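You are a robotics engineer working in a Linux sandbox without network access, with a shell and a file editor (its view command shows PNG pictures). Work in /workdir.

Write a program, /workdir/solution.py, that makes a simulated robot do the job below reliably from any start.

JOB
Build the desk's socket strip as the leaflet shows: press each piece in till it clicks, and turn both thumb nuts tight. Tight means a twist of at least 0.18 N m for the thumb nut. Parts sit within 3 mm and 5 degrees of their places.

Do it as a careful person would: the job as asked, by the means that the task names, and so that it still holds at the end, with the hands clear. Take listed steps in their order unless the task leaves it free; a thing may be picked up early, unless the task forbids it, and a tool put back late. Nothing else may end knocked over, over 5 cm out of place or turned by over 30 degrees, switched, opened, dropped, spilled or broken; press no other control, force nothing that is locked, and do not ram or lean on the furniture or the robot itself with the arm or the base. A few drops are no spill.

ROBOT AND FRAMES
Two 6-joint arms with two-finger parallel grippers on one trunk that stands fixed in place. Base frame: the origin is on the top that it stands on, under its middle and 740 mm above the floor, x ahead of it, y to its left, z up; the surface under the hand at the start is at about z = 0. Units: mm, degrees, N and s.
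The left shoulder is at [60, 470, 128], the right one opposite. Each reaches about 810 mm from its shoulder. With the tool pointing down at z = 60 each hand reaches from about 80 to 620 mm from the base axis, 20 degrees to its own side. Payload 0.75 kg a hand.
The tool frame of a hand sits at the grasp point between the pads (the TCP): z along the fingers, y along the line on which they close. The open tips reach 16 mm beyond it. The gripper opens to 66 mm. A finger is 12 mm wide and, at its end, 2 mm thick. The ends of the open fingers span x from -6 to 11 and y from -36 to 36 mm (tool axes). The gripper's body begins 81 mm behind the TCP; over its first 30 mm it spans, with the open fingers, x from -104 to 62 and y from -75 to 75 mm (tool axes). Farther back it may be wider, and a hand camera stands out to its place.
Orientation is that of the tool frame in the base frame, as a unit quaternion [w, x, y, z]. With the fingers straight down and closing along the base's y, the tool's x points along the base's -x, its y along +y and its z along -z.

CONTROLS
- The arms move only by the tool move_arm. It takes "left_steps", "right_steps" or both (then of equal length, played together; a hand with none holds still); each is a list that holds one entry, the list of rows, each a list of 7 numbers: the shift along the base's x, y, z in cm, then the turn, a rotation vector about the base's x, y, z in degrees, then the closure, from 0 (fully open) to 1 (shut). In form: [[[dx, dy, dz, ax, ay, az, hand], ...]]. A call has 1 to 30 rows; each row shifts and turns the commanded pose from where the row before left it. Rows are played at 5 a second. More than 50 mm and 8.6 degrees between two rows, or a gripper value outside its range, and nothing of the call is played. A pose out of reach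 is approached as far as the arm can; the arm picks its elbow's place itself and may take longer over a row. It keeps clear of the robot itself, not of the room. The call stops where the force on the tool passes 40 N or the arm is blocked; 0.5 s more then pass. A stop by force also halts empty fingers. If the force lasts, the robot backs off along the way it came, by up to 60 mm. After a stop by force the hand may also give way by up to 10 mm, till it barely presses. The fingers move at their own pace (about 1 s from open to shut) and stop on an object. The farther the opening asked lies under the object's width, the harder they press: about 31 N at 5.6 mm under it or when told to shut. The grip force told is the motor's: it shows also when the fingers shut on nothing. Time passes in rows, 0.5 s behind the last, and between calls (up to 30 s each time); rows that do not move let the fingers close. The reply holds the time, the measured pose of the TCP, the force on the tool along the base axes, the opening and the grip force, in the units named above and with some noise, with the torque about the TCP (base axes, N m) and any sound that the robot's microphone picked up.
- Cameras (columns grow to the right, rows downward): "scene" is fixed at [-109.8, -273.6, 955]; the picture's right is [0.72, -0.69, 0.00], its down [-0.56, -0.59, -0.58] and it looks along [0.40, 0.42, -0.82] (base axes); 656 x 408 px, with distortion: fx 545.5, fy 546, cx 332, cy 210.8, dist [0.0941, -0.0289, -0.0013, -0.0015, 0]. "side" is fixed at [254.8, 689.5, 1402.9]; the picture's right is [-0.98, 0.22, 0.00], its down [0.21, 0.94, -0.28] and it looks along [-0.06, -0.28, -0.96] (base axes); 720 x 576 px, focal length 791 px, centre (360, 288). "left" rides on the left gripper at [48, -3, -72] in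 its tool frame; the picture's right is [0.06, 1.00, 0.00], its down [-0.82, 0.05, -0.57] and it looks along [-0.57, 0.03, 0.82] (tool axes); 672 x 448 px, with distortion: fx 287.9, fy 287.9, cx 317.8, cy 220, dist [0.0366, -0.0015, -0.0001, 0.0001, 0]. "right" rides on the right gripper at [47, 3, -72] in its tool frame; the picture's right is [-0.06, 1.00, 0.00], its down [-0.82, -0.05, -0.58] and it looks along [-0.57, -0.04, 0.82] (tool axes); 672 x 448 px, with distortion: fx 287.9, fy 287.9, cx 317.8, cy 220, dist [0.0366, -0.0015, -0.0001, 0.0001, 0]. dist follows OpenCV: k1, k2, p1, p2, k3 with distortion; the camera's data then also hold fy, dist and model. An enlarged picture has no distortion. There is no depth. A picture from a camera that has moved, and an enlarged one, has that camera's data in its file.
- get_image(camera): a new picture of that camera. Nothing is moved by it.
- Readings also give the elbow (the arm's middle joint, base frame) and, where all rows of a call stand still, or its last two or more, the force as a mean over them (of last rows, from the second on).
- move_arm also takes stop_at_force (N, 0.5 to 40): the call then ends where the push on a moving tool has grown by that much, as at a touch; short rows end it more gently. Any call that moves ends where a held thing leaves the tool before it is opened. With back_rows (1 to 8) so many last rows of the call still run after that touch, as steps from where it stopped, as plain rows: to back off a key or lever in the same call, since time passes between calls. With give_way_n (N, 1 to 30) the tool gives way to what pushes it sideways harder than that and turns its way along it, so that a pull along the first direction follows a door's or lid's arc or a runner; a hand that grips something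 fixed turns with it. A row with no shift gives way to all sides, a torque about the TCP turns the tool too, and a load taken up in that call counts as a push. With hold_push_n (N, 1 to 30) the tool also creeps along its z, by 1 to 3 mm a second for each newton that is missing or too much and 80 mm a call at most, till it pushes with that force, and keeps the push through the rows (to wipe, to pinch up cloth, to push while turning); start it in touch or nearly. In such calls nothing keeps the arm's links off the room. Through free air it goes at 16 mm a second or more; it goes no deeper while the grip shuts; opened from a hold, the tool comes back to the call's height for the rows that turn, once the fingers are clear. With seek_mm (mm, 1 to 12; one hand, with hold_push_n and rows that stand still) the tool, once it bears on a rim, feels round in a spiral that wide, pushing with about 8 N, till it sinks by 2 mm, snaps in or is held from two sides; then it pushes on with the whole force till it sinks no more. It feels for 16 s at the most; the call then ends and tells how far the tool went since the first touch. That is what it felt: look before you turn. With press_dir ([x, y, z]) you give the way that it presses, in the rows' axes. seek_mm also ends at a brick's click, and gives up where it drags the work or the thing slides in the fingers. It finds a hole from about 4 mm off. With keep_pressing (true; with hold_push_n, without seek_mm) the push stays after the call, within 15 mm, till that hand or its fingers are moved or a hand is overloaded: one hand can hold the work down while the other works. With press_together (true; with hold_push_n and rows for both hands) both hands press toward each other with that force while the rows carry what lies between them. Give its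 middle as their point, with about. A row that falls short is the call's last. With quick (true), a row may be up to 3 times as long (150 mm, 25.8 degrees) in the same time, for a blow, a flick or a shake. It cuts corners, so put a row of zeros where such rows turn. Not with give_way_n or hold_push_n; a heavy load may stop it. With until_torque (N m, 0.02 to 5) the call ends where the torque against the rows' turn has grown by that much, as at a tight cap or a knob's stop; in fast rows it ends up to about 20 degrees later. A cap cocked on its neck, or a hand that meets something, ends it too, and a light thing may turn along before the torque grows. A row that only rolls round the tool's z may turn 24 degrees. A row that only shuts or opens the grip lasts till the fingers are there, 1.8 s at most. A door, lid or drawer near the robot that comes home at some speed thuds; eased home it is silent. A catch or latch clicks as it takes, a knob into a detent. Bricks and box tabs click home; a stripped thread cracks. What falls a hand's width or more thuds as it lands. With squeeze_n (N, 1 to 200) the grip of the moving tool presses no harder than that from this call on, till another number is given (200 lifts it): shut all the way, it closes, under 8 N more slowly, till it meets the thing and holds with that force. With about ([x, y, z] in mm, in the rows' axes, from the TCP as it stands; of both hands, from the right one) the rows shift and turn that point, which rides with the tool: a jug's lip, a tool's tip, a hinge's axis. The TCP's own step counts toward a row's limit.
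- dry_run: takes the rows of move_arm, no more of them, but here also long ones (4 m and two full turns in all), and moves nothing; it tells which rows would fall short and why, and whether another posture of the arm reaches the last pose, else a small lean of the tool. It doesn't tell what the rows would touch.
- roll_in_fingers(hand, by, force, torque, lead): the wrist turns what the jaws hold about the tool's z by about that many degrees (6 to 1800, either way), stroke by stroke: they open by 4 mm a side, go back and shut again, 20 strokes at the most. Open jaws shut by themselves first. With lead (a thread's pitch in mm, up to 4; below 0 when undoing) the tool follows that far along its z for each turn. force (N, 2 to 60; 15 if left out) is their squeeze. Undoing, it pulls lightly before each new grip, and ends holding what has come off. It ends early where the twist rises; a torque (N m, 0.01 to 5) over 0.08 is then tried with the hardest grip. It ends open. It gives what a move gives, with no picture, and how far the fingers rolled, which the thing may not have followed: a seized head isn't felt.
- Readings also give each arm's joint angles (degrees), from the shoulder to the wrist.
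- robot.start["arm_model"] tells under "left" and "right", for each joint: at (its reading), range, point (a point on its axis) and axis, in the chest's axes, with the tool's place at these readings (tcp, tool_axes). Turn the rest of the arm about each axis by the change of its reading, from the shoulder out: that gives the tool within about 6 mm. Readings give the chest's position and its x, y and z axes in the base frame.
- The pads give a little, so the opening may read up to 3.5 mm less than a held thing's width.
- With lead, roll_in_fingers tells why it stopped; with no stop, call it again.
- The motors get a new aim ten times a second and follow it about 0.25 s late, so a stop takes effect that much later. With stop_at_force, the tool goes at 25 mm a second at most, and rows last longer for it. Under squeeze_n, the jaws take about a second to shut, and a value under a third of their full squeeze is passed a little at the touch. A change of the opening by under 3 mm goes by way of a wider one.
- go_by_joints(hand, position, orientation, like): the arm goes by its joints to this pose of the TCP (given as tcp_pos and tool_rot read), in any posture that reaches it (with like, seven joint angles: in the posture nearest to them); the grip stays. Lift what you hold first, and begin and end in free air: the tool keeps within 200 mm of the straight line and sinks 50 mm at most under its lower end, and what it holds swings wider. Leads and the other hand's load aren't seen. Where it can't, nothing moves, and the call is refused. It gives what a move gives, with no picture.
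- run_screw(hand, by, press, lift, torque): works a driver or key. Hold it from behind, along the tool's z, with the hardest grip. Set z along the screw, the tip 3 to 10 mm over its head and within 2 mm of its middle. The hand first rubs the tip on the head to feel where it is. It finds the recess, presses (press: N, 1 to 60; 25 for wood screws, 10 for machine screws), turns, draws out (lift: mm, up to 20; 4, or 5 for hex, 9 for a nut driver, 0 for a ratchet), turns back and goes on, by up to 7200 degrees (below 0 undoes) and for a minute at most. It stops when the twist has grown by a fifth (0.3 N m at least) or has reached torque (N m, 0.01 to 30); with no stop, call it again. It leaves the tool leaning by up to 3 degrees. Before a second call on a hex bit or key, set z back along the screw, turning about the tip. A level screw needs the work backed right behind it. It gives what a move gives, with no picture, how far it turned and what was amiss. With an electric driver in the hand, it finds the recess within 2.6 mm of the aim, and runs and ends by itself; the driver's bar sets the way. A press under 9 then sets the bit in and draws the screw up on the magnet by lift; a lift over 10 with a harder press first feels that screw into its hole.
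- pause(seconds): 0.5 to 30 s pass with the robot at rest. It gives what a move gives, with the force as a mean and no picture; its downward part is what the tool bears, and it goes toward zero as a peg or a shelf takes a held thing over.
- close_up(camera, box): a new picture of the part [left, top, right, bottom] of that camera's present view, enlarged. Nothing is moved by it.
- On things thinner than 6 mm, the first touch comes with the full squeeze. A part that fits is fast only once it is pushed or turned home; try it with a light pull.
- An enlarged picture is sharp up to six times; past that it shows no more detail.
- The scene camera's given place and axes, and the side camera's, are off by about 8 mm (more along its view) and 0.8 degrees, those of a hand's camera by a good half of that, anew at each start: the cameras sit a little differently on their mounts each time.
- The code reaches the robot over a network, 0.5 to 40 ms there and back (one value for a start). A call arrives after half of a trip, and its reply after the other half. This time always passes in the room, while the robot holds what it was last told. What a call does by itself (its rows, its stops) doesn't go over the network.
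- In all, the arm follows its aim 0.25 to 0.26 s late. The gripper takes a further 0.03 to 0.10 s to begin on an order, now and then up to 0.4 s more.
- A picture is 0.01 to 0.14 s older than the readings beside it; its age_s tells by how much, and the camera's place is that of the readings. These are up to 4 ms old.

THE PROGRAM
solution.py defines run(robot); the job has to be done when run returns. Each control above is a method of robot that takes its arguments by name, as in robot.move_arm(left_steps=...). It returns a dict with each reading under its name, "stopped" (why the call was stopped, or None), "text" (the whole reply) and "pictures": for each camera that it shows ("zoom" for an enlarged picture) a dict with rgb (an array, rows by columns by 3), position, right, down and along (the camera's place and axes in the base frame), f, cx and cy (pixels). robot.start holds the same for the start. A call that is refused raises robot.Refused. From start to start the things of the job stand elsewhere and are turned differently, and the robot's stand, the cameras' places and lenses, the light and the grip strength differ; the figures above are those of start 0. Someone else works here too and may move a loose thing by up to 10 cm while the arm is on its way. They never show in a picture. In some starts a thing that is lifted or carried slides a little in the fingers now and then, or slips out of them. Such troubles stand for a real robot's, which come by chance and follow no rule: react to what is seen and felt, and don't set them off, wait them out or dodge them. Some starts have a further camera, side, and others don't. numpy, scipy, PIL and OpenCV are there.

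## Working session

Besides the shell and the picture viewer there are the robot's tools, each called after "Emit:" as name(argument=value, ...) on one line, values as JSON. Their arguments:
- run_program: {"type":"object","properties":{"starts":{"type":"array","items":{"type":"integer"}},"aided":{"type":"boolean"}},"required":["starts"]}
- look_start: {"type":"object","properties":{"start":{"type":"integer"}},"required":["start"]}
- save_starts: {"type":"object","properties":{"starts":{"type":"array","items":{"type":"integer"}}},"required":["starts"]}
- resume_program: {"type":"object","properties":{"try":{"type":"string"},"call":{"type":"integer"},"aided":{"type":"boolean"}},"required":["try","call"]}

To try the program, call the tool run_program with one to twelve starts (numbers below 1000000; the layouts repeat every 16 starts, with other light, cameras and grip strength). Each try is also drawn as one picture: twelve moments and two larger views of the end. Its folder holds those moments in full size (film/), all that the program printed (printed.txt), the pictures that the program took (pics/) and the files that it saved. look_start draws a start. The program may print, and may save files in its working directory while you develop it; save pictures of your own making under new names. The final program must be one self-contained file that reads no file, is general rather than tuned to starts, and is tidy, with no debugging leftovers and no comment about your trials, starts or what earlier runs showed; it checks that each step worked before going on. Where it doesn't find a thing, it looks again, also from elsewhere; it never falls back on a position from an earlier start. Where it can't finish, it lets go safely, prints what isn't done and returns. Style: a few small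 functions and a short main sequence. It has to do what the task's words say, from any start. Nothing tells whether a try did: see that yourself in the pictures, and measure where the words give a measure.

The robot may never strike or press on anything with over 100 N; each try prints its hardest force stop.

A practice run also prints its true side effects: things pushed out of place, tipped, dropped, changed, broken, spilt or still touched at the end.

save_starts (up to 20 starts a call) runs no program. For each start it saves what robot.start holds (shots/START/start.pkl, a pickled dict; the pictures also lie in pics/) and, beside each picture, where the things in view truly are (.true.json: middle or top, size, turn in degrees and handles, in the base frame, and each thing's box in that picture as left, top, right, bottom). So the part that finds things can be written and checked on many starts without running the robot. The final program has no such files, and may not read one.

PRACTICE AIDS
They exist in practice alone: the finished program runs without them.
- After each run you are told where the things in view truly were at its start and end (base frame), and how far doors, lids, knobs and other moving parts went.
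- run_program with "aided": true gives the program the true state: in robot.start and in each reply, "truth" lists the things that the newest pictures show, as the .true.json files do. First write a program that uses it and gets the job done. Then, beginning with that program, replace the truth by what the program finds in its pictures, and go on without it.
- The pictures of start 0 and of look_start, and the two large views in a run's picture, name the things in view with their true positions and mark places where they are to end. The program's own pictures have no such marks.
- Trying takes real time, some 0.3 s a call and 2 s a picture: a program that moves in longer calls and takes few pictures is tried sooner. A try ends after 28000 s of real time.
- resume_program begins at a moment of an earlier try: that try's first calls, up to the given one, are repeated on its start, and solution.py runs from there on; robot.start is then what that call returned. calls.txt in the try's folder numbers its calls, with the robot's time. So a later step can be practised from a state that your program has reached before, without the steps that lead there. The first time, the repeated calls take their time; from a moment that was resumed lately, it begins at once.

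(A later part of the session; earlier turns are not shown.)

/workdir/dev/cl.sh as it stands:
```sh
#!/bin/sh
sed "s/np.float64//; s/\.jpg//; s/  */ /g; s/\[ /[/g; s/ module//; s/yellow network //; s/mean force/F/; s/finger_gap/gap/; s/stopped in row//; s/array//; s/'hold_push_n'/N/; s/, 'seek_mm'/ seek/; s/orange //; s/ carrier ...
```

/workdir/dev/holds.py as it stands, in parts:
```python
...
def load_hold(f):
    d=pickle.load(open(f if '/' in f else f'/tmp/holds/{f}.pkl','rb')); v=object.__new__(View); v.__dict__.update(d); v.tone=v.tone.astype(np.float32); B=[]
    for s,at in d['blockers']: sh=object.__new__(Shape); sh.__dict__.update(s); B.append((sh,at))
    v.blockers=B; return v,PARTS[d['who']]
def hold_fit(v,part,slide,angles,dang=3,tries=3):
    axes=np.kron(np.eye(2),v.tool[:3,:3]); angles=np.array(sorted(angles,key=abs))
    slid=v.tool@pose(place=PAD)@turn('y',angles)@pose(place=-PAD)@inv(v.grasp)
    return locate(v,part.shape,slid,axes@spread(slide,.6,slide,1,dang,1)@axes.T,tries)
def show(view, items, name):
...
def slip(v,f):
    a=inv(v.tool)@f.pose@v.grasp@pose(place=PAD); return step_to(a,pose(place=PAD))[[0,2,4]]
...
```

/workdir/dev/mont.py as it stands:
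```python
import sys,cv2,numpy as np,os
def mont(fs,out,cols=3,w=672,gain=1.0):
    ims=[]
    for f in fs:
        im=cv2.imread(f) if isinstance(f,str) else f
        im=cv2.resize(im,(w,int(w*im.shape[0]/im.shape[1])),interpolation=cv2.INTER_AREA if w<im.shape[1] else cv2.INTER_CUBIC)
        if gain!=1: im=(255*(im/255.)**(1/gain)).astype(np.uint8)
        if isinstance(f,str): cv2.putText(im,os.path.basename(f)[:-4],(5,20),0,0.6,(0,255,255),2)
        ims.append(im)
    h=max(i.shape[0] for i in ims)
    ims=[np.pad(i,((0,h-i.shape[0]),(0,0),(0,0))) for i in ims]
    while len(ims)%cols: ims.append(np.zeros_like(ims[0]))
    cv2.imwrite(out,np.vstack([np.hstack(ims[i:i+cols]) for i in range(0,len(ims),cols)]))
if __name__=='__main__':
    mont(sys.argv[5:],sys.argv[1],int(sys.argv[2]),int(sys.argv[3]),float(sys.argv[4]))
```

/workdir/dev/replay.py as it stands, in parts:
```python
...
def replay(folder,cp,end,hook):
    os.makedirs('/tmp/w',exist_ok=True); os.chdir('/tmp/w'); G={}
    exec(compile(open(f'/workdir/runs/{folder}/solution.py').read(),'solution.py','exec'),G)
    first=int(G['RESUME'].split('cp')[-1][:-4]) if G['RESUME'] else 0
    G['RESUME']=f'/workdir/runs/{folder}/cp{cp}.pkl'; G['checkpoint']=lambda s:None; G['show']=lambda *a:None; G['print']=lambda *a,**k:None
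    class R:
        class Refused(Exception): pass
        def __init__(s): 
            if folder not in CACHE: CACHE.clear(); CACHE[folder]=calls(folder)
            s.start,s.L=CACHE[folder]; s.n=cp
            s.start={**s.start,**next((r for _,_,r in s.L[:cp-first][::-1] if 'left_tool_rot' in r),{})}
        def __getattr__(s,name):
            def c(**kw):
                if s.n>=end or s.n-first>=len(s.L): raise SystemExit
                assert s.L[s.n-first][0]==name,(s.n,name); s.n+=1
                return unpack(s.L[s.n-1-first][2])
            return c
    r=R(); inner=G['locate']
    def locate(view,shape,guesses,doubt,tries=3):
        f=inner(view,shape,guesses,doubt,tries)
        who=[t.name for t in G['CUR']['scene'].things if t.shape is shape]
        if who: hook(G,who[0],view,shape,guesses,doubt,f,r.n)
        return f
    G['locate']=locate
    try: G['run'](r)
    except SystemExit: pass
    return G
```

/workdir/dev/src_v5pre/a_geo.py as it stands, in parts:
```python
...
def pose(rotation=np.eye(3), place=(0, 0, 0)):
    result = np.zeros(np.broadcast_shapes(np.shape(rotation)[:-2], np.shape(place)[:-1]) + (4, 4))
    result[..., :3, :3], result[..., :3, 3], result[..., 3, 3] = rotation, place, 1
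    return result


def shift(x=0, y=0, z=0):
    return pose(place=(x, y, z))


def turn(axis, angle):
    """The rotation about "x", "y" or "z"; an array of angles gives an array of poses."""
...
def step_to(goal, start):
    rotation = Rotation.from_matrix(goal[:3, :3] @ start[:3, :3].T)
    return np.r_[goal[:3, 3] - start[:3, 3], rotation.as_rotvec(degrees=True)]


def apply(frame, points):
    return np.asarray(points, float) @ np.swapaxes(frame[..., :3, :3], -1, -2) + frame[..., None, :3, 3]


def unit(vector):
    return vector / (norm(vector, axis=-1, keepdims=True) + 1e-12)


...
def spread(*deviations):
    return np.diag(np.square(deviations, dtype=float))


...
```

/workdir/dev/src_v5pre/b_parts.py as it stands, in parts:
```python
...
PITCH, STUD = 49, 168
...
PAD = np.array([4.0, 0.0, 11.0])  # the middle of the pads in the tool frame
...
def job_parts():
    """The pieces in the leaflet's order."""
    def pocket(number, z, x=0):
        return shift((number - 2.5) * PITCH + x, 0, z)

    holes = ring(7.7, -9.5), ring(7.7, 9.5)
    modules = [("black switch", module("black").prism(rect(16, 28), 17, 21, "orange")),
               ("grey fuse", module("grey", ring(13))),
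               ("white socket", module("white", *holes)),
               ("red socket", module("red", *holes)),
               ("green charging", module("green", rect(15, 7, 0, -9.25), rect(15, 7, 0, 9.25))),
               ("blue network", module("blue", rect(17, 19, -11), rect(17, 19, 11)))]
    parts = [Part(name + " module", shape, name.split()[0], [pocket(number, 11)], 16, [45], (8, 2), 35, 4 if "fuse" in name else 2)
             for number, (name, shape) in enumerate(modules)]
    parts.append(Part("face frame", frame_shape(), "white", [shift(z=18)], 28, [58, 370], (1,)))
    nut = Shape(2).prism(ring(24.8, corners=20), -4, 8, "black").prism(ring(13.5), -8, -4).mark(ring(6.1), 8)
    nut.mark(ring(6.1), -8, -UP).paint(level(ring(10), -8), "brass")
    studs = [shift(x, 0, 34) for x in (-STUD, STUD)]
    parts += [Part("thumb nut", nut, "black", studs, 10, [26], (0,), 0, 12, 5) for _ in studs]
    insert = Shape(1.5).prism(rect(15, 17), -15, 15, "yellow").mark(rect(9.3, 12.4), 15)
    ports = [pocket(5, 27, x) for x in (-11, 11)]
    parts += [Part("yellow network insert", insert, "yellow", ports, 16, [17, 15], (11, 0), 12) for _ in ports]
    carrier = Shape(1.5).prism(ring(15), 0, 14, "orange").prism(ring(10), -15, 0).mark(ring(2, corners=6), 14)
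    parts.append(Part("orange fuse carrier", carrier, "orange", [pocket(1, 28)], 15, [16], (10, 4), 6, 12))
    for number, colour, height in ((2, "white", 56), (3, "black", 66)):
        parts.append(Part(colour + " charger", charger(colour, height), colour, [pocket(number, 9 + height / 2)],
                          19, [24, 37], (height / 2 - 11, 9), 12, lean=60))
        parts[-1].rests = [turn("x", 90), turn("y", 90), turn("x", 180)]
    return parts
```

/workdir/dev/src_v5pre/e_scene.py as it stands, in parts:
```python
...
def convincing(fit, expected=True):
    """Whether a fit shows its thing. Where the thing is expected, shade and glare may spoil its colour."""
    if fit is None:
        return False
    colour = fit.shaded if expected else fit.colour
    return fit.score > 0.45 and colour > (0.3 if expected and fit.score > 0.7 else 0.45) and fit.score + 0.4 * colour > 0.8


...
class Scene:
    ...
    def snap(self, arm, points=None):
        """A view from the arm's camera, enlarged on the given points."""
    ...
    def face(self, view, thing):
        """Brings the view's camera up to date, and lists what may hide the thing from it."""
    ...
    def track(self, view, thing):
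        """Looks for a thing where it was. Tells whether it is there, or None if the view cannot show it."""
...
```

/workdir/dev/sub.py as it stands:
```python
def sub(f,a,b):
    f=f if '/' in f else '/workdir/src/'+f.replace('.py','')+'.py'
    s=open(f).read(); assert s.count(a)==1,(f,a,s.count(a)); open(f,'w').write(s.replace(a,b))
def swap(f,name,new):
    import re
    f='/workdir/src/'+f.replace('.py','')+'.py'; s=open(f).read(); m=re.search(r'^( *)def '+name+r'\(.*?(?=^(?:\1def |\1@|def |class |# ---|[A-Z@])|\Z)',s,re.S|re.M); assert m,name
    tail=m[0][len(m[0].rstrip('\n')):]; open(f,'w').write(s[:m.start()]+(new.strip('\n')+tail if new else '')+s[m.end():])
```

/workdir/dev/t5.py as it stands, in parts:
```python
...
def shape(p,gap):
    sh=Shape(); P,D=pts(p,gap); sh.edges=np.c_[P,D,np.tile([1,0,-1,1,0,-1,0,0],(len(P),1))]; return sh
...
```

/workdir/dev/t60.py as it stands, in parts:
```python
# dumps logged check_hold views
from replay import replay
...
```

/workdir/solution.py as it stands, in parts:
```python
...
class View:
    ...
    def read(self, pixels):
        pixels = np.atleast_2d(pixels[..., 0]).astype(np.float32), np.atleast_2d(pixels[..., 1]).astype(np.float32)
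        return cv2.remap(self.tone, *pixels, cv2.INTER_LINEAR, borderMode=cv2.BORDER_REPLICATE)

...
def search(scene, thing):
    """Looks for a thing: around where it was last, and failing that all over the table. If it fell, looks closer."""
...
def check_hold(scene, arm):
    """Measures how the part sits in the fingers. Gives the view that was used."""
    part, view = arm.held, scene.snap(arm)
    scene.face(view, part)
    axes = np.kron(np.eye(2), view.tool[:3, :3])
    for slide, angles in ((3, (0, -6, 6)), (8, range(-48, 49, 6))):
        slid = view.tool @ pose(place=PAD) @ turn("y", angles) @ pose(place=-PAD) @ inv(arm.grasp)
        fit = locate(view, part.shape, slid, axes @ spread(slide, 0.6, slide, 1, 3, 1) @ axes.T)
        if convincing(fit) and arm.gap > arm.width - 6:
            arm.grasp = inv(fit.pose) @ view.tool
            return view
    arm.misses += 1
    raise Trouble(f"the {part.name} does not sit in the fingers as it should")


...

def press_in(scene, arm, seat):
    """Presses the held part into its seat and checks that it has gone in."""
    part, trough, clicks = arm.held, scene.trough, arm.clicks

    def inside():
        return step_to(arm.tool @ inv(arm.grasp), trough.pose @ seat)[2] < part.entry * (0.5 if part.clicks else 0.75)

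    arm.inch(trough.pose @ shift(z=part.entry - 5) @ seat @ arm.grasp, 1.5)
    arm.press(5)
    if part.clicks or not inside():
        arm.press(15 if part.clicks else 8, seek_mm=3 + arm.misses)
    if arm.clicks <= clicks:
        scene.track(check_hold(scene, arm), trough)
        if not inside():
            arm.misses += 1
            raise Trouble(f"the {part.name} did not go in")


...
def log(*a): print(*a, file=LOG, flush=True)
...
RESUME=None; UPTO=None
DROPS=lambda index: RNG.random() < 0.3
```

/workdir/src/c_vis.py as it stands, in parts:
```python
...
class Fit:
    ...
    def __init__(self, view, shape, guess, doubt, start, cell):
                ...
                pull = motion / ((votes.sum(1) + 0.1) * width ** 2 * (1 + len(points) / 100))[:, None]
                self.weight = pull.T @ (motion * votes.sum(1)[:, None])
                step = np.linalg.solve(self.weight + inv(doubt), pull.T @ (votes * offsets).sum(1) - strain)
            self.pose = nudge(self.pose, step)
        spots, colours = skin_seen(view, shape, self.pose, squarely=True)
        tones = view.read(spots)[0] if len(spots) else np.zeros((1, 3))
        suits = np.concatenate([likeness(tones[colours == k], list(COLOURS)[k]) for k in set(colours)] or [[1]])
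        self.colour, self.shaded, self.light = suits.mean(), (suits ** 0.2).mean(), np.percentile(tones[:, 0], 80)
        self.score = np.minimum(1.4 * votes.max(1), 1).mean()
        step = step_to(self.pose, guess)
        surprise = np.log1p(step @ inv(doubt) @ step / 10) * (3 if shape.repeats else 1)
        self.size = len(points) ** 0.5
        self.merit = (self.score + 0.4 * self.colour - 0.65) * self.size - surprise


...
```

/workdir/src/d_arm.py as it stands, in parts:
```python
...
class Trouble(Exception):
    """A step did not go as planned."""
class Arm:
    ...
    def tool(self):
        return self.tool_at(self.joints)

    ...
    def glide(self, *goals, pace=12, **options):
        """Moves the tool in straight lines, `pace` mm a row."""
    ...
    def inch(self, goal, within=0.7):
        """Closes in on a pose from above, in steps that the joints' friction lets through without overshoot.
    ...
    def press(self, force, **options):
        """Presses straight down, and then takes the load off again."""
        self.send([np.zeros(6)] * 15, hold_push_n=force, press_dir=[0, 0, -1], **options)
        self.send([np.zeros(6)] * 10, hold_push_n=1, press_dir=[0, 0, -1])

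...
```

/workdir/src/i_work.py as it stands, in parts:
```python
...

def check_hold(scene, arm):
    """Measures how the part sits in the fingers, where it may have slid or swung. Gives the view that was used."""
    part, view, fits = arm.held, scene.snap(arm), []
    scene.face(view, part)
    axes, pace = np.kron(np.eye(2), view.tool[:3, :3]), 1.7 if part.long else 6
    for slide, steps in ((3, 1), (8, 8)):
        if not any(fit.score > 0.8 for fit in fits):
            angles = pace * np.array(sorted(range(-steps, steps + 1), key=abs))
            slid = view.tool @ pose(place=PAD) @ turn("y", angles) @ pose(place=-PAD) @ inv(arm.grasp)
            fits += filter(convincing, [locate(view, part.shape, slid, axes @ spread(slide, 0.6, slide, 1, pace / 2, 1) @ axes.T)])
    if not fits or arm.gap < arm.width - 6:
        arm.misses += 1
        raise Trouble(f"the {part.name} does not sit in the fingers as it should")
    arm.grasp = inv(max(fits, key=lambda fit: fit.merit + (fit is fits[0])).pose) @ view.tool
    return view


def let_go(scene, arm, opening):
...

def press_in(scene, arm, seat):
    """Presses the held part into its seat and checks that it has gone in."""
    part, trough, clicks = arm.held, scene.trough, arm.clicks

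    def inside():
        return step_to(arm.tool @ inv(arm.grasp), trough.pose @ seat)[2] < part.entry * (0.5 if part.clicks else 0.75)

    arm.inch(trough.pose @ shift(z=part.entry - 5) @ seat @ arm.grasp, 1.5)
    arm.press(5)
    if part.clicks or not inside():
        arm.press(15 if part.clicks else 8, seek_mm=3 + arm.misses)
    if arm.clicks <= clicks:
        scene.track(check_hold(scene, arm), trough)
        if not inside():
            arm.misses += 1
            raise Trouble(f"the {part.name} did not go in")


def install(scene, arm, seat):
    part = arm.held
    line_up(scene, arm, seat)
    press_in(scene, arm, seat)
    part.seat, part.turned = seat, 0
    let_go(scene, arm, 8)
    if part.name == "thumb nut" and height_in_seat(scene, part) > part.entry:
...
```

View /workdir/v/a.png

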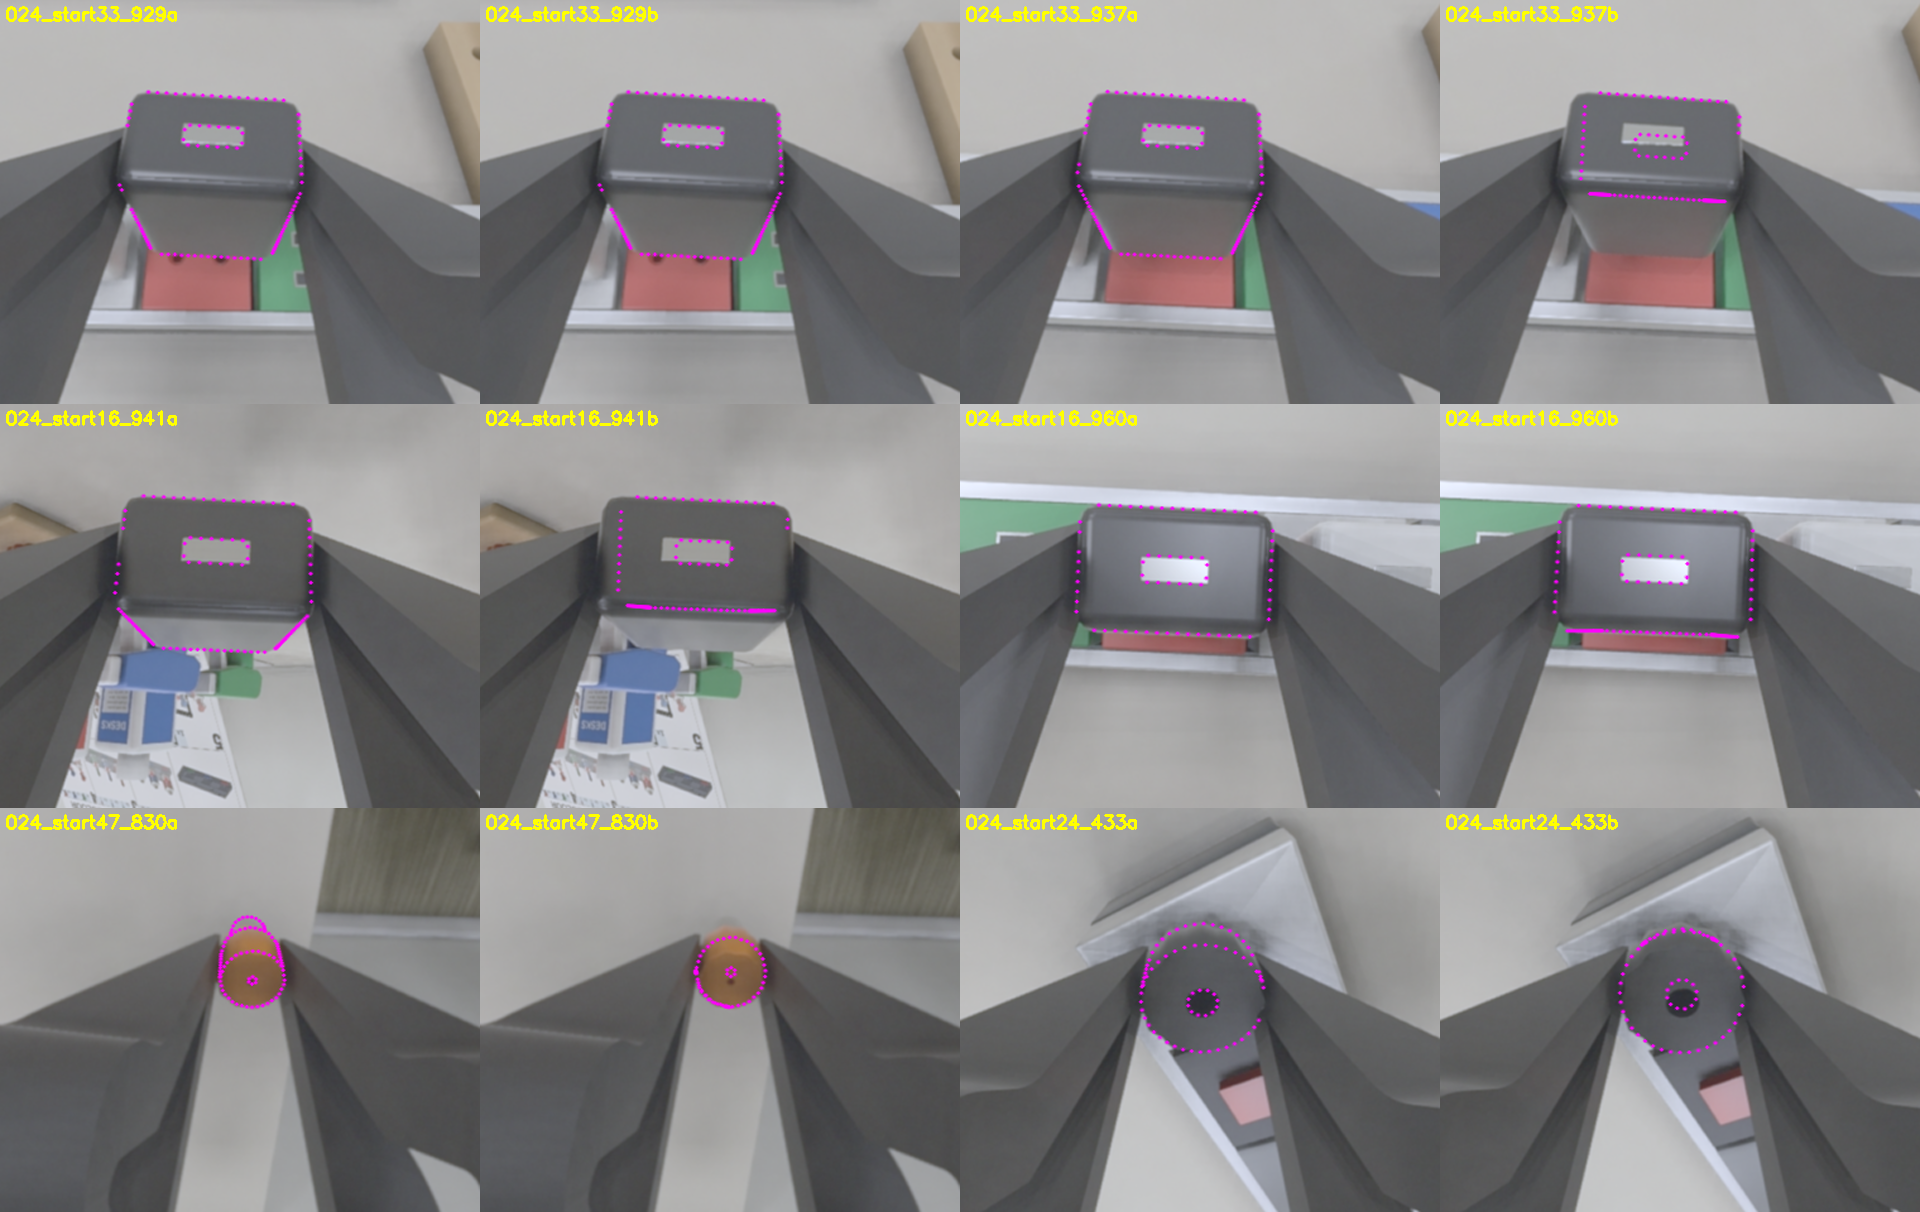

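```bash
cd /workdir/dev; rm -rf /tmp/srcB; cp -r ../src /tmp/srcB; python3 - <<'E'
from sub import *
f='/tmp/srcB/c_vis.py'
sub(f,'''        self.score = np.minimum(1.4 * votes.max(1), 1).mean()
''','''        rays = unit(points - apply(inv(self.pose), view.camera[:3, 3]))
        lengths = np.minimum(norm(np.cross(directions, rays), axis=1) / 0.7, 1)  # edges seen end on count for little
        self.score = np.average(np.minimum(1.4 * votes.max(1), 1), weights=lengths)
''')
sub(f,'self.size = len(points) ** 0.5','self.size = lengths.sum() ** 0.5')
E
cat > t61.py <<'E'
from holds import *
out={}
for f in sorted(glob.glob('/tmp/holds/*.pkl')):
    v,p=load_hold(f)
    if p.long: continue
    a=hold_fit(v,p,3,(0,6,-6)); b=hold_fit(v,p,8,range(-48,49,6))
    if a and b and a.score and b.score: out[os.path.basename(f)[:-4]]=(p.name,a.score,a.merit,convincing(a),slip(v,a),b.score,b.merit,convincing(b),slip(v,b))
pickle.dump(out,open(sys.argv[1],'wb'))
E
(python3 t61.py /tmp/A.pkl & SRC=/tmp/srcB python3 t61.py /tmp/B.pkl; wait); python3 - <<'E'
import pickle,numpy as np
A,B=[pickle.load(open(f'/tmp/{k}.pkl','rb')) for k in 'AB']
print(len(A), 'score change', np.percentile([B[k][1]-A[k][1] for k in A],[0,5,50,95,100]).round(2))
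for k in A:
    a,b=A[k],B[k]
    far=lambda a:abs(a[4]-a[8])[2]>8 or abs(a[4]-a[8])[:2].max()>3
    if far(a) and a[6]>a[2]-.3 or far(b) and b[6]>b[2]-.3: print(k[1:],a[0][:9],'A %.2f %.2f dm %.1f'%(a[1],a[5],a[6]-a[2]),'B %.2f %.2f dm %.1f'%(b[1],b[5],b[6]-b[2]),b[4].round(),b[8].round())
E
```

```text
493 score change [-0.06 -0.02 -0.    0.02  0.1 ]
24_start16_941 black cha A 0.82 0.84 dm -0.3 B 0.81 0.80 dm -0.9 [-3. -1. -0.] [-6. 10. 14.]
24_start16_946 black cha A 0.86 0.84 dm -0.1 B 0.86 0.77 dm -0.9 [ 0. -0. -0.] [-0.  2. 13.]
24_start16_950 black cha A 0.86 0.82 dm -0.1 B 0.86 0.74 dm -1.0 [-0. -0. -0.] [-0.  2. 13.]
24_start24_433 thumb nut A 0.63 0.64 dm 0.5 B 0.63 0.61 dm -0.0 [-0. -4. -2.] [ -1.  -4. -19.]
24_start24_710 orange fu A 0.68 0.76 dm -0.1 B 0.69 0.74 dm -0.6 [-1.  2.  1.] [  2.  -4. -34.]
24_start33_900 black cha A 0.42 0.34 dm -0.0 B 0.38 0.35 dm 0.5 [-0.  5. -2.] [ 2. 10. 45.]
24_start33_931 black cha A 0.82 0.78 dm 0.8 B 0.82 0.82 dm 0.0 [ 0. -0.  0.] [ 0. -0.  1.]
24_start33_937 black cha A 0.83 0.78 dm 0.4 B 0.82 0.82 dm 0.0 [ 0. -1.  0.] [ 0. -1.  0.]
24_start36_874 black cha A 0.75 0.77 dm 0.3 B 0.72 0.77 dm 0.8 [ 0. -4. -6.] [-1. -2.  3.]
24_start47_559 thumb nut A 0.65 0.70 dm 0.7 B 0.64 0.67 dm 0.3 [  1.  -4. -10.] [ -1.  -5. -40.]
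24_start47_692 yellow ne A 0.77 0.82 dm 0.0 B 0.78 0.77 dm -0.0 [ 0. -1. -0.] [ 0. -1. -0.]
24_start47_814 orange fu A 0.72 0.77 dm -0.1 B 0.71 0.68 dm -0.3 [ 1. -0.  1.] [ 2. -3. -3.]
24_start47_830 orange fu A 0.66 0.80 dm 0.9 B 0.66 0.66 dm 0.1 [-1. -2. -1.] [-1. -2. -1.]
24_start47_832 orange fu A 0.67 0.72 dm 0.0 B 0.69 0.68 dm -0.1 [ 1. -0.  2.] [ 1. -0.  1.]
25_start10_177 white soc A 0.39 0.49 dm 1.4 B 0.39 0.48 dm 1.4 [ 4. -2. -8.] [-6.  7. 45.]
25_start12_530 thumb nut A 0.79 0.79 dm 0.5 B 0.79 0.80 dm 0.1 [-2. -0.  6.] [-1.  0. 18.]
25_start3_1222 black cha A 0.77 0.77 dm 0.0 B 0.75 0.76 dm 0.2 [-1.  1. -8.] [-1.  1.  6.]
25_start3_572 thumb nut A 0.79 0.82 dm 0.4 B 0.75 0.80 dm 0.6 [-1.  0.  2.] [ 0.  1. 19.]
25_start3_774 thumb nut A 0.77 0.81 dm 0.2 B 0.75 0.78 dm 0.2 [-0.  0.  1.] [ 1.  2. 21.]
25_start6_1003 black cha A 0.66 0.86 dm 2.6 B 0.66 0.85 dm 1.9 [0. 0. 6.] [ 7.  1. 42.]
25_start6_1032 black cha A 0.60 0.58 dm 1.1 B 0.64 0.59 dm 0.8 [ 4. -3. -6.] [  1.  -3. -36.]
25_start6_985 black cha A 0.63 0.91 dm 3.1 B 0.62 0.86 dm 2.5 [ 0. -4.  3.] [-3. -0. 42.]
25_start6_988 black cha A 0.66 0.89 dm 3.0 B 0.66 0.87 dm 2.3 [-5. -5.  8.] [-2.  4. 45.]
25_start6_990 black cha A 0.70 0.90 dm 2.8 B 0.70 0.89 dm 1.9 [-1.  1.  5.] [ 5.  4. 37.]
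25_start7_815 black cha A 0.70 0.68 dm 0.0 B 0.73 0.73 dm -0.3 [-3.  2.  3.] [-3.  2.  2.]
25_start7_838 black cha A 0.84 0.81 dm 1.4 B 0.82 0.74 dm 0.4 [ 0. -2.  1.] [ 0.  6. 34.]
25_start7_845 black cha A 0.82 0.81 dm 1.5 B 0.79 0.73 dm 0.6 [ 0. -0.  0.] [-1.  7. 18.]
25_start9_1050 black cha A 0.74 0.79 dm -0.0 B 0.80 0.78 dm -0.1 [-2.  1.  3.] [-2.  1.  4.]
25_start9_1092 black cha A 0.82 0.82 dm 0.5 B 0.79 0.82 dm 0.8 [-0.  1.  0.] [  1.  -4. -11.]
25_start9_969 orange fu A 0.74 0.79 dm 0.2 B 0.74 0.75 dm -0.0 [ 1. -1.  3.] [ 1. -1.  3.]
25_start9_971 orange fu A 0.78 0.79 dm -0.1 B 0.77 0.77 dm -0.1 [ 0. -1. -3.] [ 1. -1. -4.]
```

```bash
cd /workdir/dev; cp /tmp/srcB/c_vis.py ../src/c_vis.py; cat > t62.py <<'E'
from holds import *
rng=np.random.default_rng(0); V={'old':(3,(0,6,-6),3,3),'n2':(3,(0,2,-2),3,3),'w2':(8,range(-16,17,2),3,3),'w2t8':(8,range(-16,17,2),3,8),'w1t8':(8,np.arange(-14,15,1.75),1,8),'w3t6':(8,range(-15,16,3),3,6)}; R={k:[] for k in V}; T={k:0 for k in V}
for f in sorted(glob.glob('/tmp/holds/*.pkl'))[int(sys.argv[1])::2]:
    v,p=load_hold(f)
    if not p.long: continue
    fits=[hold_fit(v,p,*a) for a in V.values()]; best=max(fits,key=lambda f:f.merit)
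    if best.score<.7: print('weak',f,best.score); continue
    g0=inv(best.pose)@v.tool; row=[]
    for trial in range(3):
        s=[0,0,0] if trial==0 else rng.uniform(-1,1,3)*[6,6,9]
        if trial: v.grasp=g0@pose(place=PAD+[s[0],0,s[1]])@turn('y',s[2])@pose(place=-PAD)
        for k,a in V.items():
            t=time.time(); ft=hold_fit(v,p,*a); T[k]+=time.time()-t; ok=abs(apply(ft.pose,p.shape.corners)-apply(best.pose,p.shape.corners)).max()<4
            R[k].append((trial>0,ok,convincing(ft) and not ok))
for k in V:
    r=np.array(R[k]); print(k,'real ok',r[~r[:,0],1].sum(),'/',(~r[:,0]).sum(),'false',r[~r[:,0],2].sum(),'| shifted ok',r[r[:,0],1].sum(),'/',r[:,0].sum(),'false',r[r[:,0],2].sum(),'t %.2f'%(T[k]/len(r)))
E
(python3 t62.py 0 > /tmp/o1 & python3 t62.py 1 >/tmp/o2; wait); cat /tmp/o1 /tmp/o2
```

```text
old real ok 31 / 33 false 0 | shifted ok 55 / 66 false 8 t 0.18
n2 real ok 31 / 33 false 1 | shifted ok 51 / 66 false 7 t 0.12
w2 real ok 32 / 33 false 0 | shifted ok 55 / 66 false 9 t 0.34
w2t8 real ok 33 / 33 false 0 | shifted ok 59 / 66 false 6 t 0.62
w1t8 real ok 30 / 33 false 1 | shifted ok 56 / 66 false 8 t 0.62
w3t6 real ok 31 / 33 false 0 | shifted ok 58 / 66 false 7 t 0.45
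old real ok 32 / 33 false 1 | shifted ok 59 / 66 false 5 t 0.18
n2 real ok 32 / 33 false 1 | shifted ok 50 / 66 false 11 t 0.12
w2 real ok 29 / 33 false 3 | shifted ok 60 / 66 false 5 t 0.34
w2t8 real ok 30 / 33 false 2 | shifted ok 60 / 66 false 6 t 0.60
w1t8 real ok 31 / 33 false 1 | shifted ok 57 / 66 false 9 t 0.61
w3t6 real ok 31 / 33 false 1 | shifted ok 59 / 66 false 7 t 0.45
```

```bash
cd /workdir/dev; cat > t62.py <<'E'
from holds import *
rng=np.random.default_rng(0); F=[]
for f in sorted(glob.glob('/tmp/holds/*.pkl'))[int(sys.argv[1])::2]:
    v,p=load_hold(f)
    if not p.long: continue
    def both(): return [hold_fit(v,p,3,(0,6,-6)),hold_fit(v,p,8,range(-16,17,2),3,8)]
    fits=both(); best=max(fits,key=lambda f:f.merit); g0=inv(best.pose)@v.tool
    for trial in range(3):
        s=np.zeros(3) if trial==0 else rng.uniform(-1,1,3)*[6,6,9]
        if trial: v.grasp=g0@pose(place=PAD+[s[0],0,s[1]])@turn('y',s[2])@pose(place=-PAD); fits=both()
        ft=fits[0] if fits[0].score>.8 or fits[0].merit+1.3>fits[1].merit else fits[1]
        if abs(apply(ft.pose,p.shape.corners)-apply(best.pose,p.shape.corners)).max()>3:
            print(f[11:-4],trial,s.round(),'best %.2f %.1f'%(best.score,best.merit),['%.2f %.1f'%(x.score,x.merit) for x in fits],step_to(inv(best.pose)@ft.pose,np.eye(4)).round(1))
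E
(python3 t62.py 0 > /tmp/o1 & python3 t62.py 1 >/tmp/o2; wait); cat /tmp/o1 /tmp/o2
```

```text
024_start16_404 1 [ 4. -6.  4.] best 0.91 7.1 ['0.72 3.4', '0.92 7.3'] [-3.2  0.1 -0.1 -0.6  0.   0. ]
024_start16_404 2 [-4.  4.  1.] best 0.91 7.1 ['0.92 6.7', '0.91 6.9'] [ 4.2  0.   0.  -0.6 -0.   0. ]
025_start10_748 1 [ 5.  6. -9.] best 0.84 6.9 ['0.52 0.1', '0.63 0.0'] [ 3.6 -0.1 -0.2 -0.2 -2.5  1.6]
025_start10_748 2 [4. 6. 8.] best 0.84 6.9 ['0.46 -0.9', '0.59 2.6'] [ 4.4  1.3 -4.1  0.6  1.9  0.6]
025_start9_476 2 [ 1. -6.  5.] best 0.94 8.2 ['0.91 6.6', '0.93 8.1'] [-4.9  0.  -0.1  0.   0.1  0. ]
025_start10_752 1 [ 5.  6. -9.] best 0.82 4.7 ['0.31 -2.6', '0.53 0.1'] [ 7.1 -0.9 -1.3 -0.1 -1.6  1.2]
025_start13_302 0 [0. 0. 0.] best 0.60 2.7 ['0.52 2.4', '0.60 2.7'] [18.7 -0.2 -0.3  0.5  0.   0. ]
025_start13_321 1 [-6.  3.  2.] best 0.85 6.6 ['0.83 5.0', '0.87 6.6'] [-5.4 -0.  -0.3  0.1  0.3 -0.1]
025_start13_321 2 [-6.  3. -9.] best 0.85 6.6 ['0.64 3.8', '0.74 5.3'] [17.9  0.  -0.1  0.1  0.   0. ]
025_start5_425 1 [-1.  5. -8.] best 0.91 7.2 ['0.40 0.3', '0.87 5.7'] [-5.   0.  -0.1  0.4  0.1  0. ]
```

```bash
cd /workdir; python3 - <<'E'
import re,glob,numpy as np
for f in sorted(glob.glob('runs/0[12]*/log.txt')):
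    if 'RNG.random' in open(f.replace('log.txt','solution.py')).read(): continue
    txt=open(f).read(); parts=re.split(r'^== cp(\d+) cpu=\d+ ',txt,flags=re.M)[1:]; out=[]
    for cp,body in zip(parts[::2],parts[1::2]):
        name=body.split('\n')[0]
        if re.search(r'^ (line_up|set_down)|does not sit',body,re.M):
            head=body.split(' press_in')[0]
            for m in re.finditer(r'f(\d+)_\d+.jpg '+name+r' s([\d.]+) c[\d.]+ sh[\d.]+ m[-\d.]+ \[(.*?)\]',head):
                d=np.array(m[3].split(),float)
                if np.linalg.norm(d[:3])>4.5 and float(m[2])>.7: out.append(f"{m[1]} {name[:10]} {d.round().astype(int).tolist()}".replace(',',''))
            if 'does not sit' in head: out.append(cp+' LOST '+name[:10])
    if out: print(f[5:-8],'; '.join(out)[:330])
E
```

```text
016_start10 072 grey fuse  [-1 -1 -6 0 0 0]
016_start11 159 green char [0 0 -5 -2 0 0]; 233 thumb nut [0 -1 -4 0 0 0]
016_start2 062 grey fuse  [-1 -2 -12 2 -2 0]; 135 green char [-1 1 -6 -1 0 0]
016_start5 409 yellow net [2 0 5 1 -1 1]
016_start7 146 red socket [-1 -3 4 -1 0 0]; 355 LOST thumb nut; 361 LOST thumb nut
016_start8 449 orange fus [0 4 6 6 1 0]
016_start9 410 yellow net [1 -2 5 -1 0 0]; 451 yellow net [0 1 5 0 0 0]; 555 white char [-11 -2 -4 -9 44 0]; 549 LOST white char; 609 black char [2 -1 -8 6 9 0]
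021_start16 806 black char [1 0 6 -2 -2 0]
021_start17 118 white sock [-1 3 4 10 -1 0]
021_start21 686 orange fus [1 1 5 1 -1 0]
021_start23 753 yellow net [0 -1 18 1 0 1]; 820 yellow net [0 0 5 0 0 0]
021_start24 673 yellow net [0 0 6 0 -1 1]
021_start27 742 yellow net [0 0 8 -1 0 0]; 875 orange fus [0 0 6 -2 1 0]; 946 white char [0 -1 4 0 1 0]
021_start31 737 orange fus [1 -1 5 -1 0 0]
024_start16 794 yellow net [0 0 6 0 0 0]; 950 black char [-7 0 -1 1 13 0]
024_start33 253 blue netwo [-1 0 -6 -2 0 0]; 703 yellow net [0 0 5 0 -1 -1]
024_start45 091 grey fuse  [-2 0 -7 -2 -1 0]
024_start47 673 yellow net [0 2 5 0 1 0]
```

```bash
cd /workdir/dev; python3 - <<'E'
from sub import *
swap('i_work','check_hold','''
def check_hold(scene, arm):
    """Measures how the part sits in the fingers, where it may have slid or swung. Gives the view that was used."""
    part, view, fits = arm.held, scene.snap(arm), []
    scene.face(view, part)
    axes = np.kron(np.eye(2), view.tool[:3, :3])
    for slide, tries, angles in ((3, 3, (-6, 0, 6)), (8, 6, range(-16, 17, 2) if part.long else range(-48, 49, 6))):
        if not any(fit.score > 0.8 for fit in fits):
            slid = view.tool @ pose(place=PAD) @ turn("y", sorted(angles, key=abs)) @ pose(place=-PAD) @ inv(arm.grasp)
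            doubt = axes @ spread(slide, 0.6, slide, 1, 3, 1) @ axes.T
            fits += filter(convincing, [locate(view, part.shape, slid, doubt, tries)])
    if not fits or arm.gap < arm.width - 6:
        arm.misses += 1
        raise Trouble(f"the {part.name} does not sit in the fingers as it should")
    arm.grasp = inv(max(fits, key=lambda fit: fit.merit + 1.3 * (fit is fits[0])).pose) @ view.tool
    return view
''')
swap('i_work','press_in','''
def press_in(scene, arm, seat):
    """Presses the held part into its seat and checks that it has gone in."""
    part, trough, clicks = arm.held, scene.trough, arm.clicks

    def inside():
        at = inv(trough.pose @ seat) @ arm.tool @ inv(arm.grasp)
        highest = at[2, 3] + abs(at[2, 0]) * STUD * part.long
        return norm(at[:2, 3]) < 7 and highest < part.entry * (0.5 if part.clicks else 0.75)

    arm.inch(trough.pose @ shift(z=part.entry - 5) @ seat @ arm.grasp, 1.5)
    arm.press(5)
    if part.long:
        check_hold(scene, arm)
    if part.clicks or not inside():
        arm.press(15 if part.clicks else 8, seek_mm=3 + arm.misses)
    if arm.clicks <= clicks:
        scene.track(check_hold(scene, arm), trough)
        if not inside():
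            arm.misses += 1
            if part.long:  # lifted askew, it would jam on a stud
                arm.glide(trough.pose @ shift(z=part.entry + 5) @ seat @ arm.grasp, pace=4)
            raise Trouble(f"the {part.name} did not go in")
''')
sub('b_parts','[shift(z=18)], 28,','[shift(z=18)], 30,')
E
cat > t61.py <<'E'
from holds import *
for f in sorted(glob.glob('/tmp/holds/*.pkl'))[int(sys.argv[1])::2]:
    v,p=load_hold(f)
    a=hold_fit(v,p,3,(0,6,-6))
    if convincing(a) and a.score>.8: continue
    b=hold_fit(v,p,8,range(-16,17,2) if p.long else range(-48,49,6),3,6)
    if not convincing(a) or b.merit>a.merit+.7: print(f[11:-4],p.name[:9],convincing(a),convincing(b),'%.2f %.2f dm %.1f'%(a.score,b.score,b.merit-a.merit),slip(v,a).round(),slip(v,b).round())
E
(python3 t61.py 0 > /tmp/o1 & python3 t61.py 1 >/tmp/o2; wait); cat /tmp/o1 /tmp/o2 | sort; grep -h -A3 "press_in" ../runs/02[45]*/log.txt | grep -c . ; python3 - <<'E'
import re,glob,numpy as np
R=[]
for f in glob.glob('/workdir/runs/02[145]*/log.txt'):
    for body in re.split(r'^== cp\d+ cpu=\d+ ',open(f).read(),flags=re.M)[1:]:
        m=re.search(r"press_in.*?-> \(array\(\[(.*?)\]\), 'clicks'",body,re.S)
        if m: d=np.array(m[1].split(','),float); R.append((np.hypot(*d[:2]).round(1),body.split('\n')[0],f[14:-8]))
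print(len(R),[(float(a),b,c) for a,b,c in sorted(R)[-8:]])
E
```

```text
024_start33_900 black cha False False 0.38 0.43 dm 1.2 [-0.  5. -2.] [ 1. 15. 36.]
024_start36_839 white cha True True 0.70 0.83 dm 1.1 [ 1. -1. -2.] [1. 4. 7.]
024_start36_874 black cha True True 0.72 0.77 dm 0.8 [ 0. -4. -6.] [-1. -2.  3.]
024_start47_879 white cha True True 0.73 0.67 dm 0.9 [-0.  1.  1.] [  2.  -1. -15.]
025_start10_177 white soc False True 0.39 0.48 dm 1.4 [ 4. -2. -8.] [-6.  7. 45.]
025_start10_722 face fram False True 0.22 0.79 dm 8.0 [ 3. -5.  1.] [ -2. -10.   0.]
025_start10_748 face fram False True 0.34 0.84 dm 8.0 [2. 1. 8.] [ 2. -2.  4.]
025_start3_383 green cha True True 0.78 0.97 dm 1.3 [-0. -0. -5.] [ 1. -2. -0.]
025_start6_1003 black cha True True 0.66 0.85 dm 1.9 [0. 0. 6.] [ 7.  1. 43.]
025_start6_1032 black cha True True 0.64 0.59 dm 0.8 [ 4. -3. -6.] [  1.  -3. -36.]
025_start6_908 white cha True True 0.77 0.84 dm 0.7 [ 1.  1. -1.] [0. 2. 4.]
025_start6_985 black cha True True 0.62 0.86 dm 2.5 [ 0. -4.  3.] [-3. -0. 42.]
025_start6_988 black cha True True 0.66 0.87 dm 2.3 [-5. -5.  8.] [-2.  4. 45.]
025_start6_990 black cha True True 0.70 0.89 dm 1.9 [-1.  1.  5.] [ 5.  4. 37.]
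025_start9_1092 black cha True True 0.79 0.82 dm 0.8 [-0.  1.  0.] [  1.  -4. -11.]
1054
346 [(4.0, 'thumb nut', '021_start31'), (4.8, 'yellow network insert', '021_start19'), (5.1, 'yellow network insert', '021_start19'), (5.8, 'yellow network insert', '025_start6'), (8.4, 'black charger', '021_start16'), (12.7, 'face frame', '021_start27'), (15.7, 'black charger', '021_start19'), (19.3, 'black charger', '025_start6')]
```

```bash
cd /workdir; for r in 021_start27:"face frame" 021_start19:"black charger"; do awk -v n="${r#*:}" '/^== cp/{p=index($0,n)} p' runs/${r%%:*}/log.txt | sed 's/np.float64//; s/\.jpg//; s/  */ /g; s/\[ /[/g' | cut -c1-150 | tail -n 22; done
```

```text
 f265_86 face frame s0.92 c1.00 sh0.62 m10.6 [0.7 -0.8 -0.1 0.1 0.1 0. ]
 -> [('left', 'width', (58.0), 'gap', 57.5, 'lean', 1)]
== cp269 cpu=61 face frame
 f270_87 face frame s0.85 c0.99 sh0.62 m9.2 [1. -0.5 0.7 -0.2 0.3 -0.1]
 line_up #270 t=423.2 left
 f272_88 face frame s0.86 c1.00 sh0.61 m9.5 [0.3 -0.2 -0.4 0.1 -0. 0.1]
 f272_89 trough s0.85 c0.83 sh0.63 m12.8 [-0.5 0.5 1.4 0. -0. -0. ]
 f274_90 face frame s0.86 c1.00 sh0.61 m9.5 [-0.3 -0.2 -0.1 0. 0. -0. ]
 f274_91 trough s0.85 c0.82 sh0.64 m12.7 [-0.1 -0. 0.1 0. 0. 0. ]
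 f278_92 face frame s0.82 c0.99 sh0.61 m9.0 [0.1 -1.2 -0. 0.1 -0.1 -0. ]
 f278_93 trough s0.83 c0.74 sh0.65 m11.6 [0.2 -0.1 -0.2 0. 0.1 0. ]
 -> (array([0.2, 2.1, 27.1, 0.4, -0.1, 0.4]), 'lean', 0)
 press_in #290 t=440.7 left
 #297 {'hold_push_n': 5} t: 448.7 | mean force: [-0.14, -4.64, 1.2] | finger_gap: 57.5
 f299_94 face frame s0.74 c0.88 sh0.60 m5.7 [-0.2 14. -0.6 -3. -0.2 -0. ]
 f299_95 trough s0.67 c0.82 sh0.49 m6.6 [-0.2 1. -0.7 -0.3 0. -0.3]
 -> (array([-12.7, 0.3, 8.7, -0.1, -1.9, 0.2]), 'clicks', 6)
== cp301 cpu=64 face frame
 height_in_seat #301 t=455.5 face frame [275.2 192.6 41. ] yaw 90 tilt 2
 f302_96 trough s0.76 c0.74 sh0.59 m8.9 [-0. 0.3 0.7 0.1 -0.1 0.4]
 f302_97 face frame s0.95 c1.00 sh0.61 m10.8 [0.4 0.1 -0.2 0. -0.1 -0.1]
 -> ('sits', 'face frame', (-0.2), array([-0.1, 0.4, -0.2, 0.1, 0. , -0.1]))
 f847_228 trough s0.73 c0.72 sh0.29 m8.6 [0.5 -0.3 0.1 -0.1 -0.5 -0.1]
 f855_229 black charger s0.80 c0.47 sh0.96 m3.4 [-0.1 0.2 0.3 -0. -0.1 0.1]
 f855_230 trough s0.66 c0.74 sh0.34 m7.4 [0.2 0.2 0.3 -0.1 -0.4 -0. ]
 -> (array([0. , 0.4, 20.7, -0.1, -0.1, 0.1]), 'lean', 50)
 press_in #856 t=1398.9 left
 #860 {'hold_push_n': 5} t: 1404.6 | mean force: [0.65, 0.99, 4.51] | finger_gap: 35.8
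 #862 {'hold_push_n': 15, 'seek_mm': 3} t: 1410.2 | mean force: [0.43, 2.67, 8.13] | finger_gap: 35.8 | went: [0.2, -0.6, -7.5] | stopped in row 13: s
 f864_231 black charger s0.77 c0.39 sh0.75 m2.8 [-0.2 0.1 0.2 0.5 0.2 0.1]
 f864_232 black charger s0.80 c0.96 sh0.82 m5.3 [29.9 -4.2 -9.3 -10.7 -75.1 -1.3]
 f864_233 trough s0.65 c0.68 sh0.43 m7.1 [0.2 0.2 0.2 -0.1 0.5 -0.1]
 -> (array([0.5, 15.7, 1.3, 29.2, 0.6, -0.5]), 'clicks', 8)
== cp866 cpu=183 black charger
 push_home #866 t=1417.1 black charger [224.9 123.2 57.8] yaw 82 tilt 29
 f868_234 trough s0.70 c0.70 sh0.41 m7.8 [0.7 -1.9 1.3 -0.7 -0.2 -0.5]
 #872 t: 1428.6 | finger_gap: 12.2 | heard: snap
 #873 {'hold_push_n': 8} t: 1432.2 | mean force: [-2.24, 1.24, 9.34] | finger_gap: 12.2
 #875 {'hold_push_n': 24} t: 1438.2 | mean force: [-4.2, 6.03, 23.88] | finger_gap: 12.4
 height_in_seat #877 t=1442.3 black charger [224.9 123.2 57.8] yaw 82 tilt 29
 f878_235 trough s0.71 c0.70 sh0.42 m8.4 [0.2 0. 0.2 -0. -0.1 -0.1]
 f878_236 black charger s0.86 c0.38 sh0.68 m3.0 [0.1 -1.3 -3.8 0.7 0.5 -0.5]
 -> ('sits', 'black charger', inf, array([0.4, 15.8, 1.2, 29.2, 0.7, -0.3]))
END 879 1448.0
```

```bash
cd /workdir/dev; python3 - <<'E'
from sub import *
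sub('i_work','key=lambda fit: fit.merit + 1.3 * (fit is fits[0])','key=lambda fit: fit.score + 0.15 * (fit is fits[0])')
sub('i_work','axes @ spread(slide, 0.6, slide, 1, 3, 1) @ axes.T','axes @ spread(slide / (1 + part.long), 0.6, slide, 1, 3, 1) @ axes.T')
sub('/workdir/dev/holds.py','spread(slide,.6','spread(slide/(1+part.long),.6')
E
cat > t62.py <<'E'
from holds import *
rng=np.random.default_rng(0); F=[]; N=0
for f in sorted(glob.glob('/tmp/holds/*.pkl'))[int(sys.argv[1])::2]:
    v,p=load_hold(f)
    if not p.long: continue
    def both(): return [hold_fit(v,p,3,(0,6,-6)),hold_fit(v,p,8,range(-16,17,2),3,6)]
    fits=both(); best=max(fits,key=lambda f:f.merit); g0=inv(best.pose)@v.tool
    for trial in range(4):
        s=np.zeros(3) if trial==0 else rng.uniform(-1,1,3)*[2,9,9]; N+=1
        if trial: v.grasp=g0@pose(place=PAD+[s[0],0,s[1]])@turn('y',s[2])@pose(place=-PAD); fits=both()
        ft=fits[0] if fits[0].score>.8 or fits[0].score+.15>fits[1].score else fits[1]
        if abs(apply(ft.pose,p.shape.corners)-apply(best.pose,p.shape.corners)).max()>3 or not convincing(ft):
            print(f[11:-4],trial,s.round(),'best %.2f %.1f'%(best.score,best.merit),['%.2f %.1f'%(x.score,x.merit) for x in fits],convincing(ft),step_to(inv(best.pose)@ft.pose,np.eye(4)).round(1))
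print(N)
E
(python3 t62.py 0 > /tmp/o1 & python3 t62.py 1 >/tmp/o2; wait); cat /tmp/o1 /tmp/o2; cat t14.py
```

```text
024_start24_227 2 [-1.  1. -3.] best 0.83 7.5 ['0.29 -1.4', '0.48 1.9'] True [ 2.4 -0.1 -0.1  0.5 -2.6  1.2]
024_start24_245 3 [-1.  7. -8.] best 0.93 8.9 ['0.42 -1.4', '0.87 7.1'] True [12.5 -0.  -0.  -0.1 -0.   0. ]
025_start10_748 1 [-0.  6.  2.] best 0.84 6.9 ['0.51 0.2', '0.55 1.9'] True [ 3.8 -0.  -0.1 -0.2 -2.6  1.6]
025_start10_748 2 [ 2. -2.  1.] best 0.84 6.9 ['0.58 2.3', '0.60 -0.1'] True [ 1.   1.3 -4.2  0.5  1.7  0.6]
025_start10_748 3 [ 0.  6. -6.] best 0.84 6.9 ['0.33 -1.7', '0.61 -0.4'] False [-12.3  -2.2 -12.3  -0.4  -0.2   0. ]
025_start10_754 1 [-0.  7. -8.] best 0.79 4.4 ['0.30 0.3', '0.43 1.3'] False [  0.1   0.4   7.5   0.5 -15.4   2. ]
025_start13_300 3 [2. 8. 4.] best 0.81 6.9 ['0.53 1.9', '0.52 2.3'] True [ 0.1  0.   0.1  0.3 -2.7  1.3]
025_start3_492 2 [-1. -2. -8.] best 0.85 6.9 ['0.62 2.7', '0.70 4.1'] True [ 1.5 -0.6 -2.  -0.  -2.3  0.9]
025_start3_492 3 [ 1. -7. -2.] best 0.85 6.9 ['0.98 6.6', '0.98 7.1'] True [ -0.6   0.5 -15.8  -0.1   0.   -0. ]
132
024_start33_296 3 [-1.  7. -8.] best 0.89 8.7 ['0.75 6.1', '0.90 8.5'] True [ 3.1  0.   0.1  0.2 -0.2  0. ]
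024_start33_316 2 [ 1. -5. -8.] best 0.94 9.2 ['1.00 6.6', '0.94 8.9'] True [ -3.9   0.4 -16.5  -0.    0.1  -0. ]
024_start47_298 2 [1. 9. 8.] best 0.79 7.8 ['0.46 0.4', '0.82 4.1'] True [ -6.9  -1.9 -17.9   0.2  -0.1   0. ]
024_start47_298 3 [-1.  9.  7.] best 0.79 7.8 ['0.47 0.5', '0.82 3.9'] True [ -6.7  -1.9 -17.9   0.2  -0.1   0. ]
025_start10_752 1 [-0.  6.  2.] best 0.82 4.7 ['0.52 -0.3', '0.54 1.6'] False [ 2.1 -0.9 -1.3 -0.1 -1.8  1.2]
025_start10_752 3 [ 0.  6. -6.] best 0.82 4.7 ['0.33 -2.8', '0.54 0.2'] True [ 5.4 -0.9 -1.4 -0.2 -1.7  1.2]
025_start13_321 2 [-1. -4.  7.] best 0.85 6.5 ['0.99 5.8', '0.90 5.1'] True [ -0.1  -1.  -13.6  -0.   -0.1   0. ]
025_start13_321 3 [ 2.  0. -3.] best 0.85 6.5 ['0.99 5.6', '0.70 2.3'] True [ -1.9  -1.  -13.5   0.   -0.1   0. ]
025_start5_425 2 [ 1.  7. -7.] best 0.91 7.3 ['0.40 0.2', '0.99 6.8'] True [-10.3   0.2 -15.9  -0.5  -0.1  -0. ]
132
from load import *
for folder in sys.argv[1:]:
    if 'start' not in folder: folder='009_start'+folder
    sc,V=survey_views(folder); tr=truth(int(folder.split('start')[1])%16); t0=time.process_time()
    take_stock(sc,V)
    print(folder,f'{time.process_time()-t0:.0f}s',sc.block.pose is not None and sc.block.pose[:2,3].round(),' '.join(f"{t.name.split()[0][:3]}{t.name.split()[-1][:1]}:"+('MISSING' if versus(t,tr) is None else f'{norm(versus(t,tr)[:3]):.0f}'+(f'/{versus(t,tr)[3]:.0f}' if abs((versus(t,tr)[3]+45)%90-45)>3 else '')) for t in sc.things[1:]),flush=True)
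```

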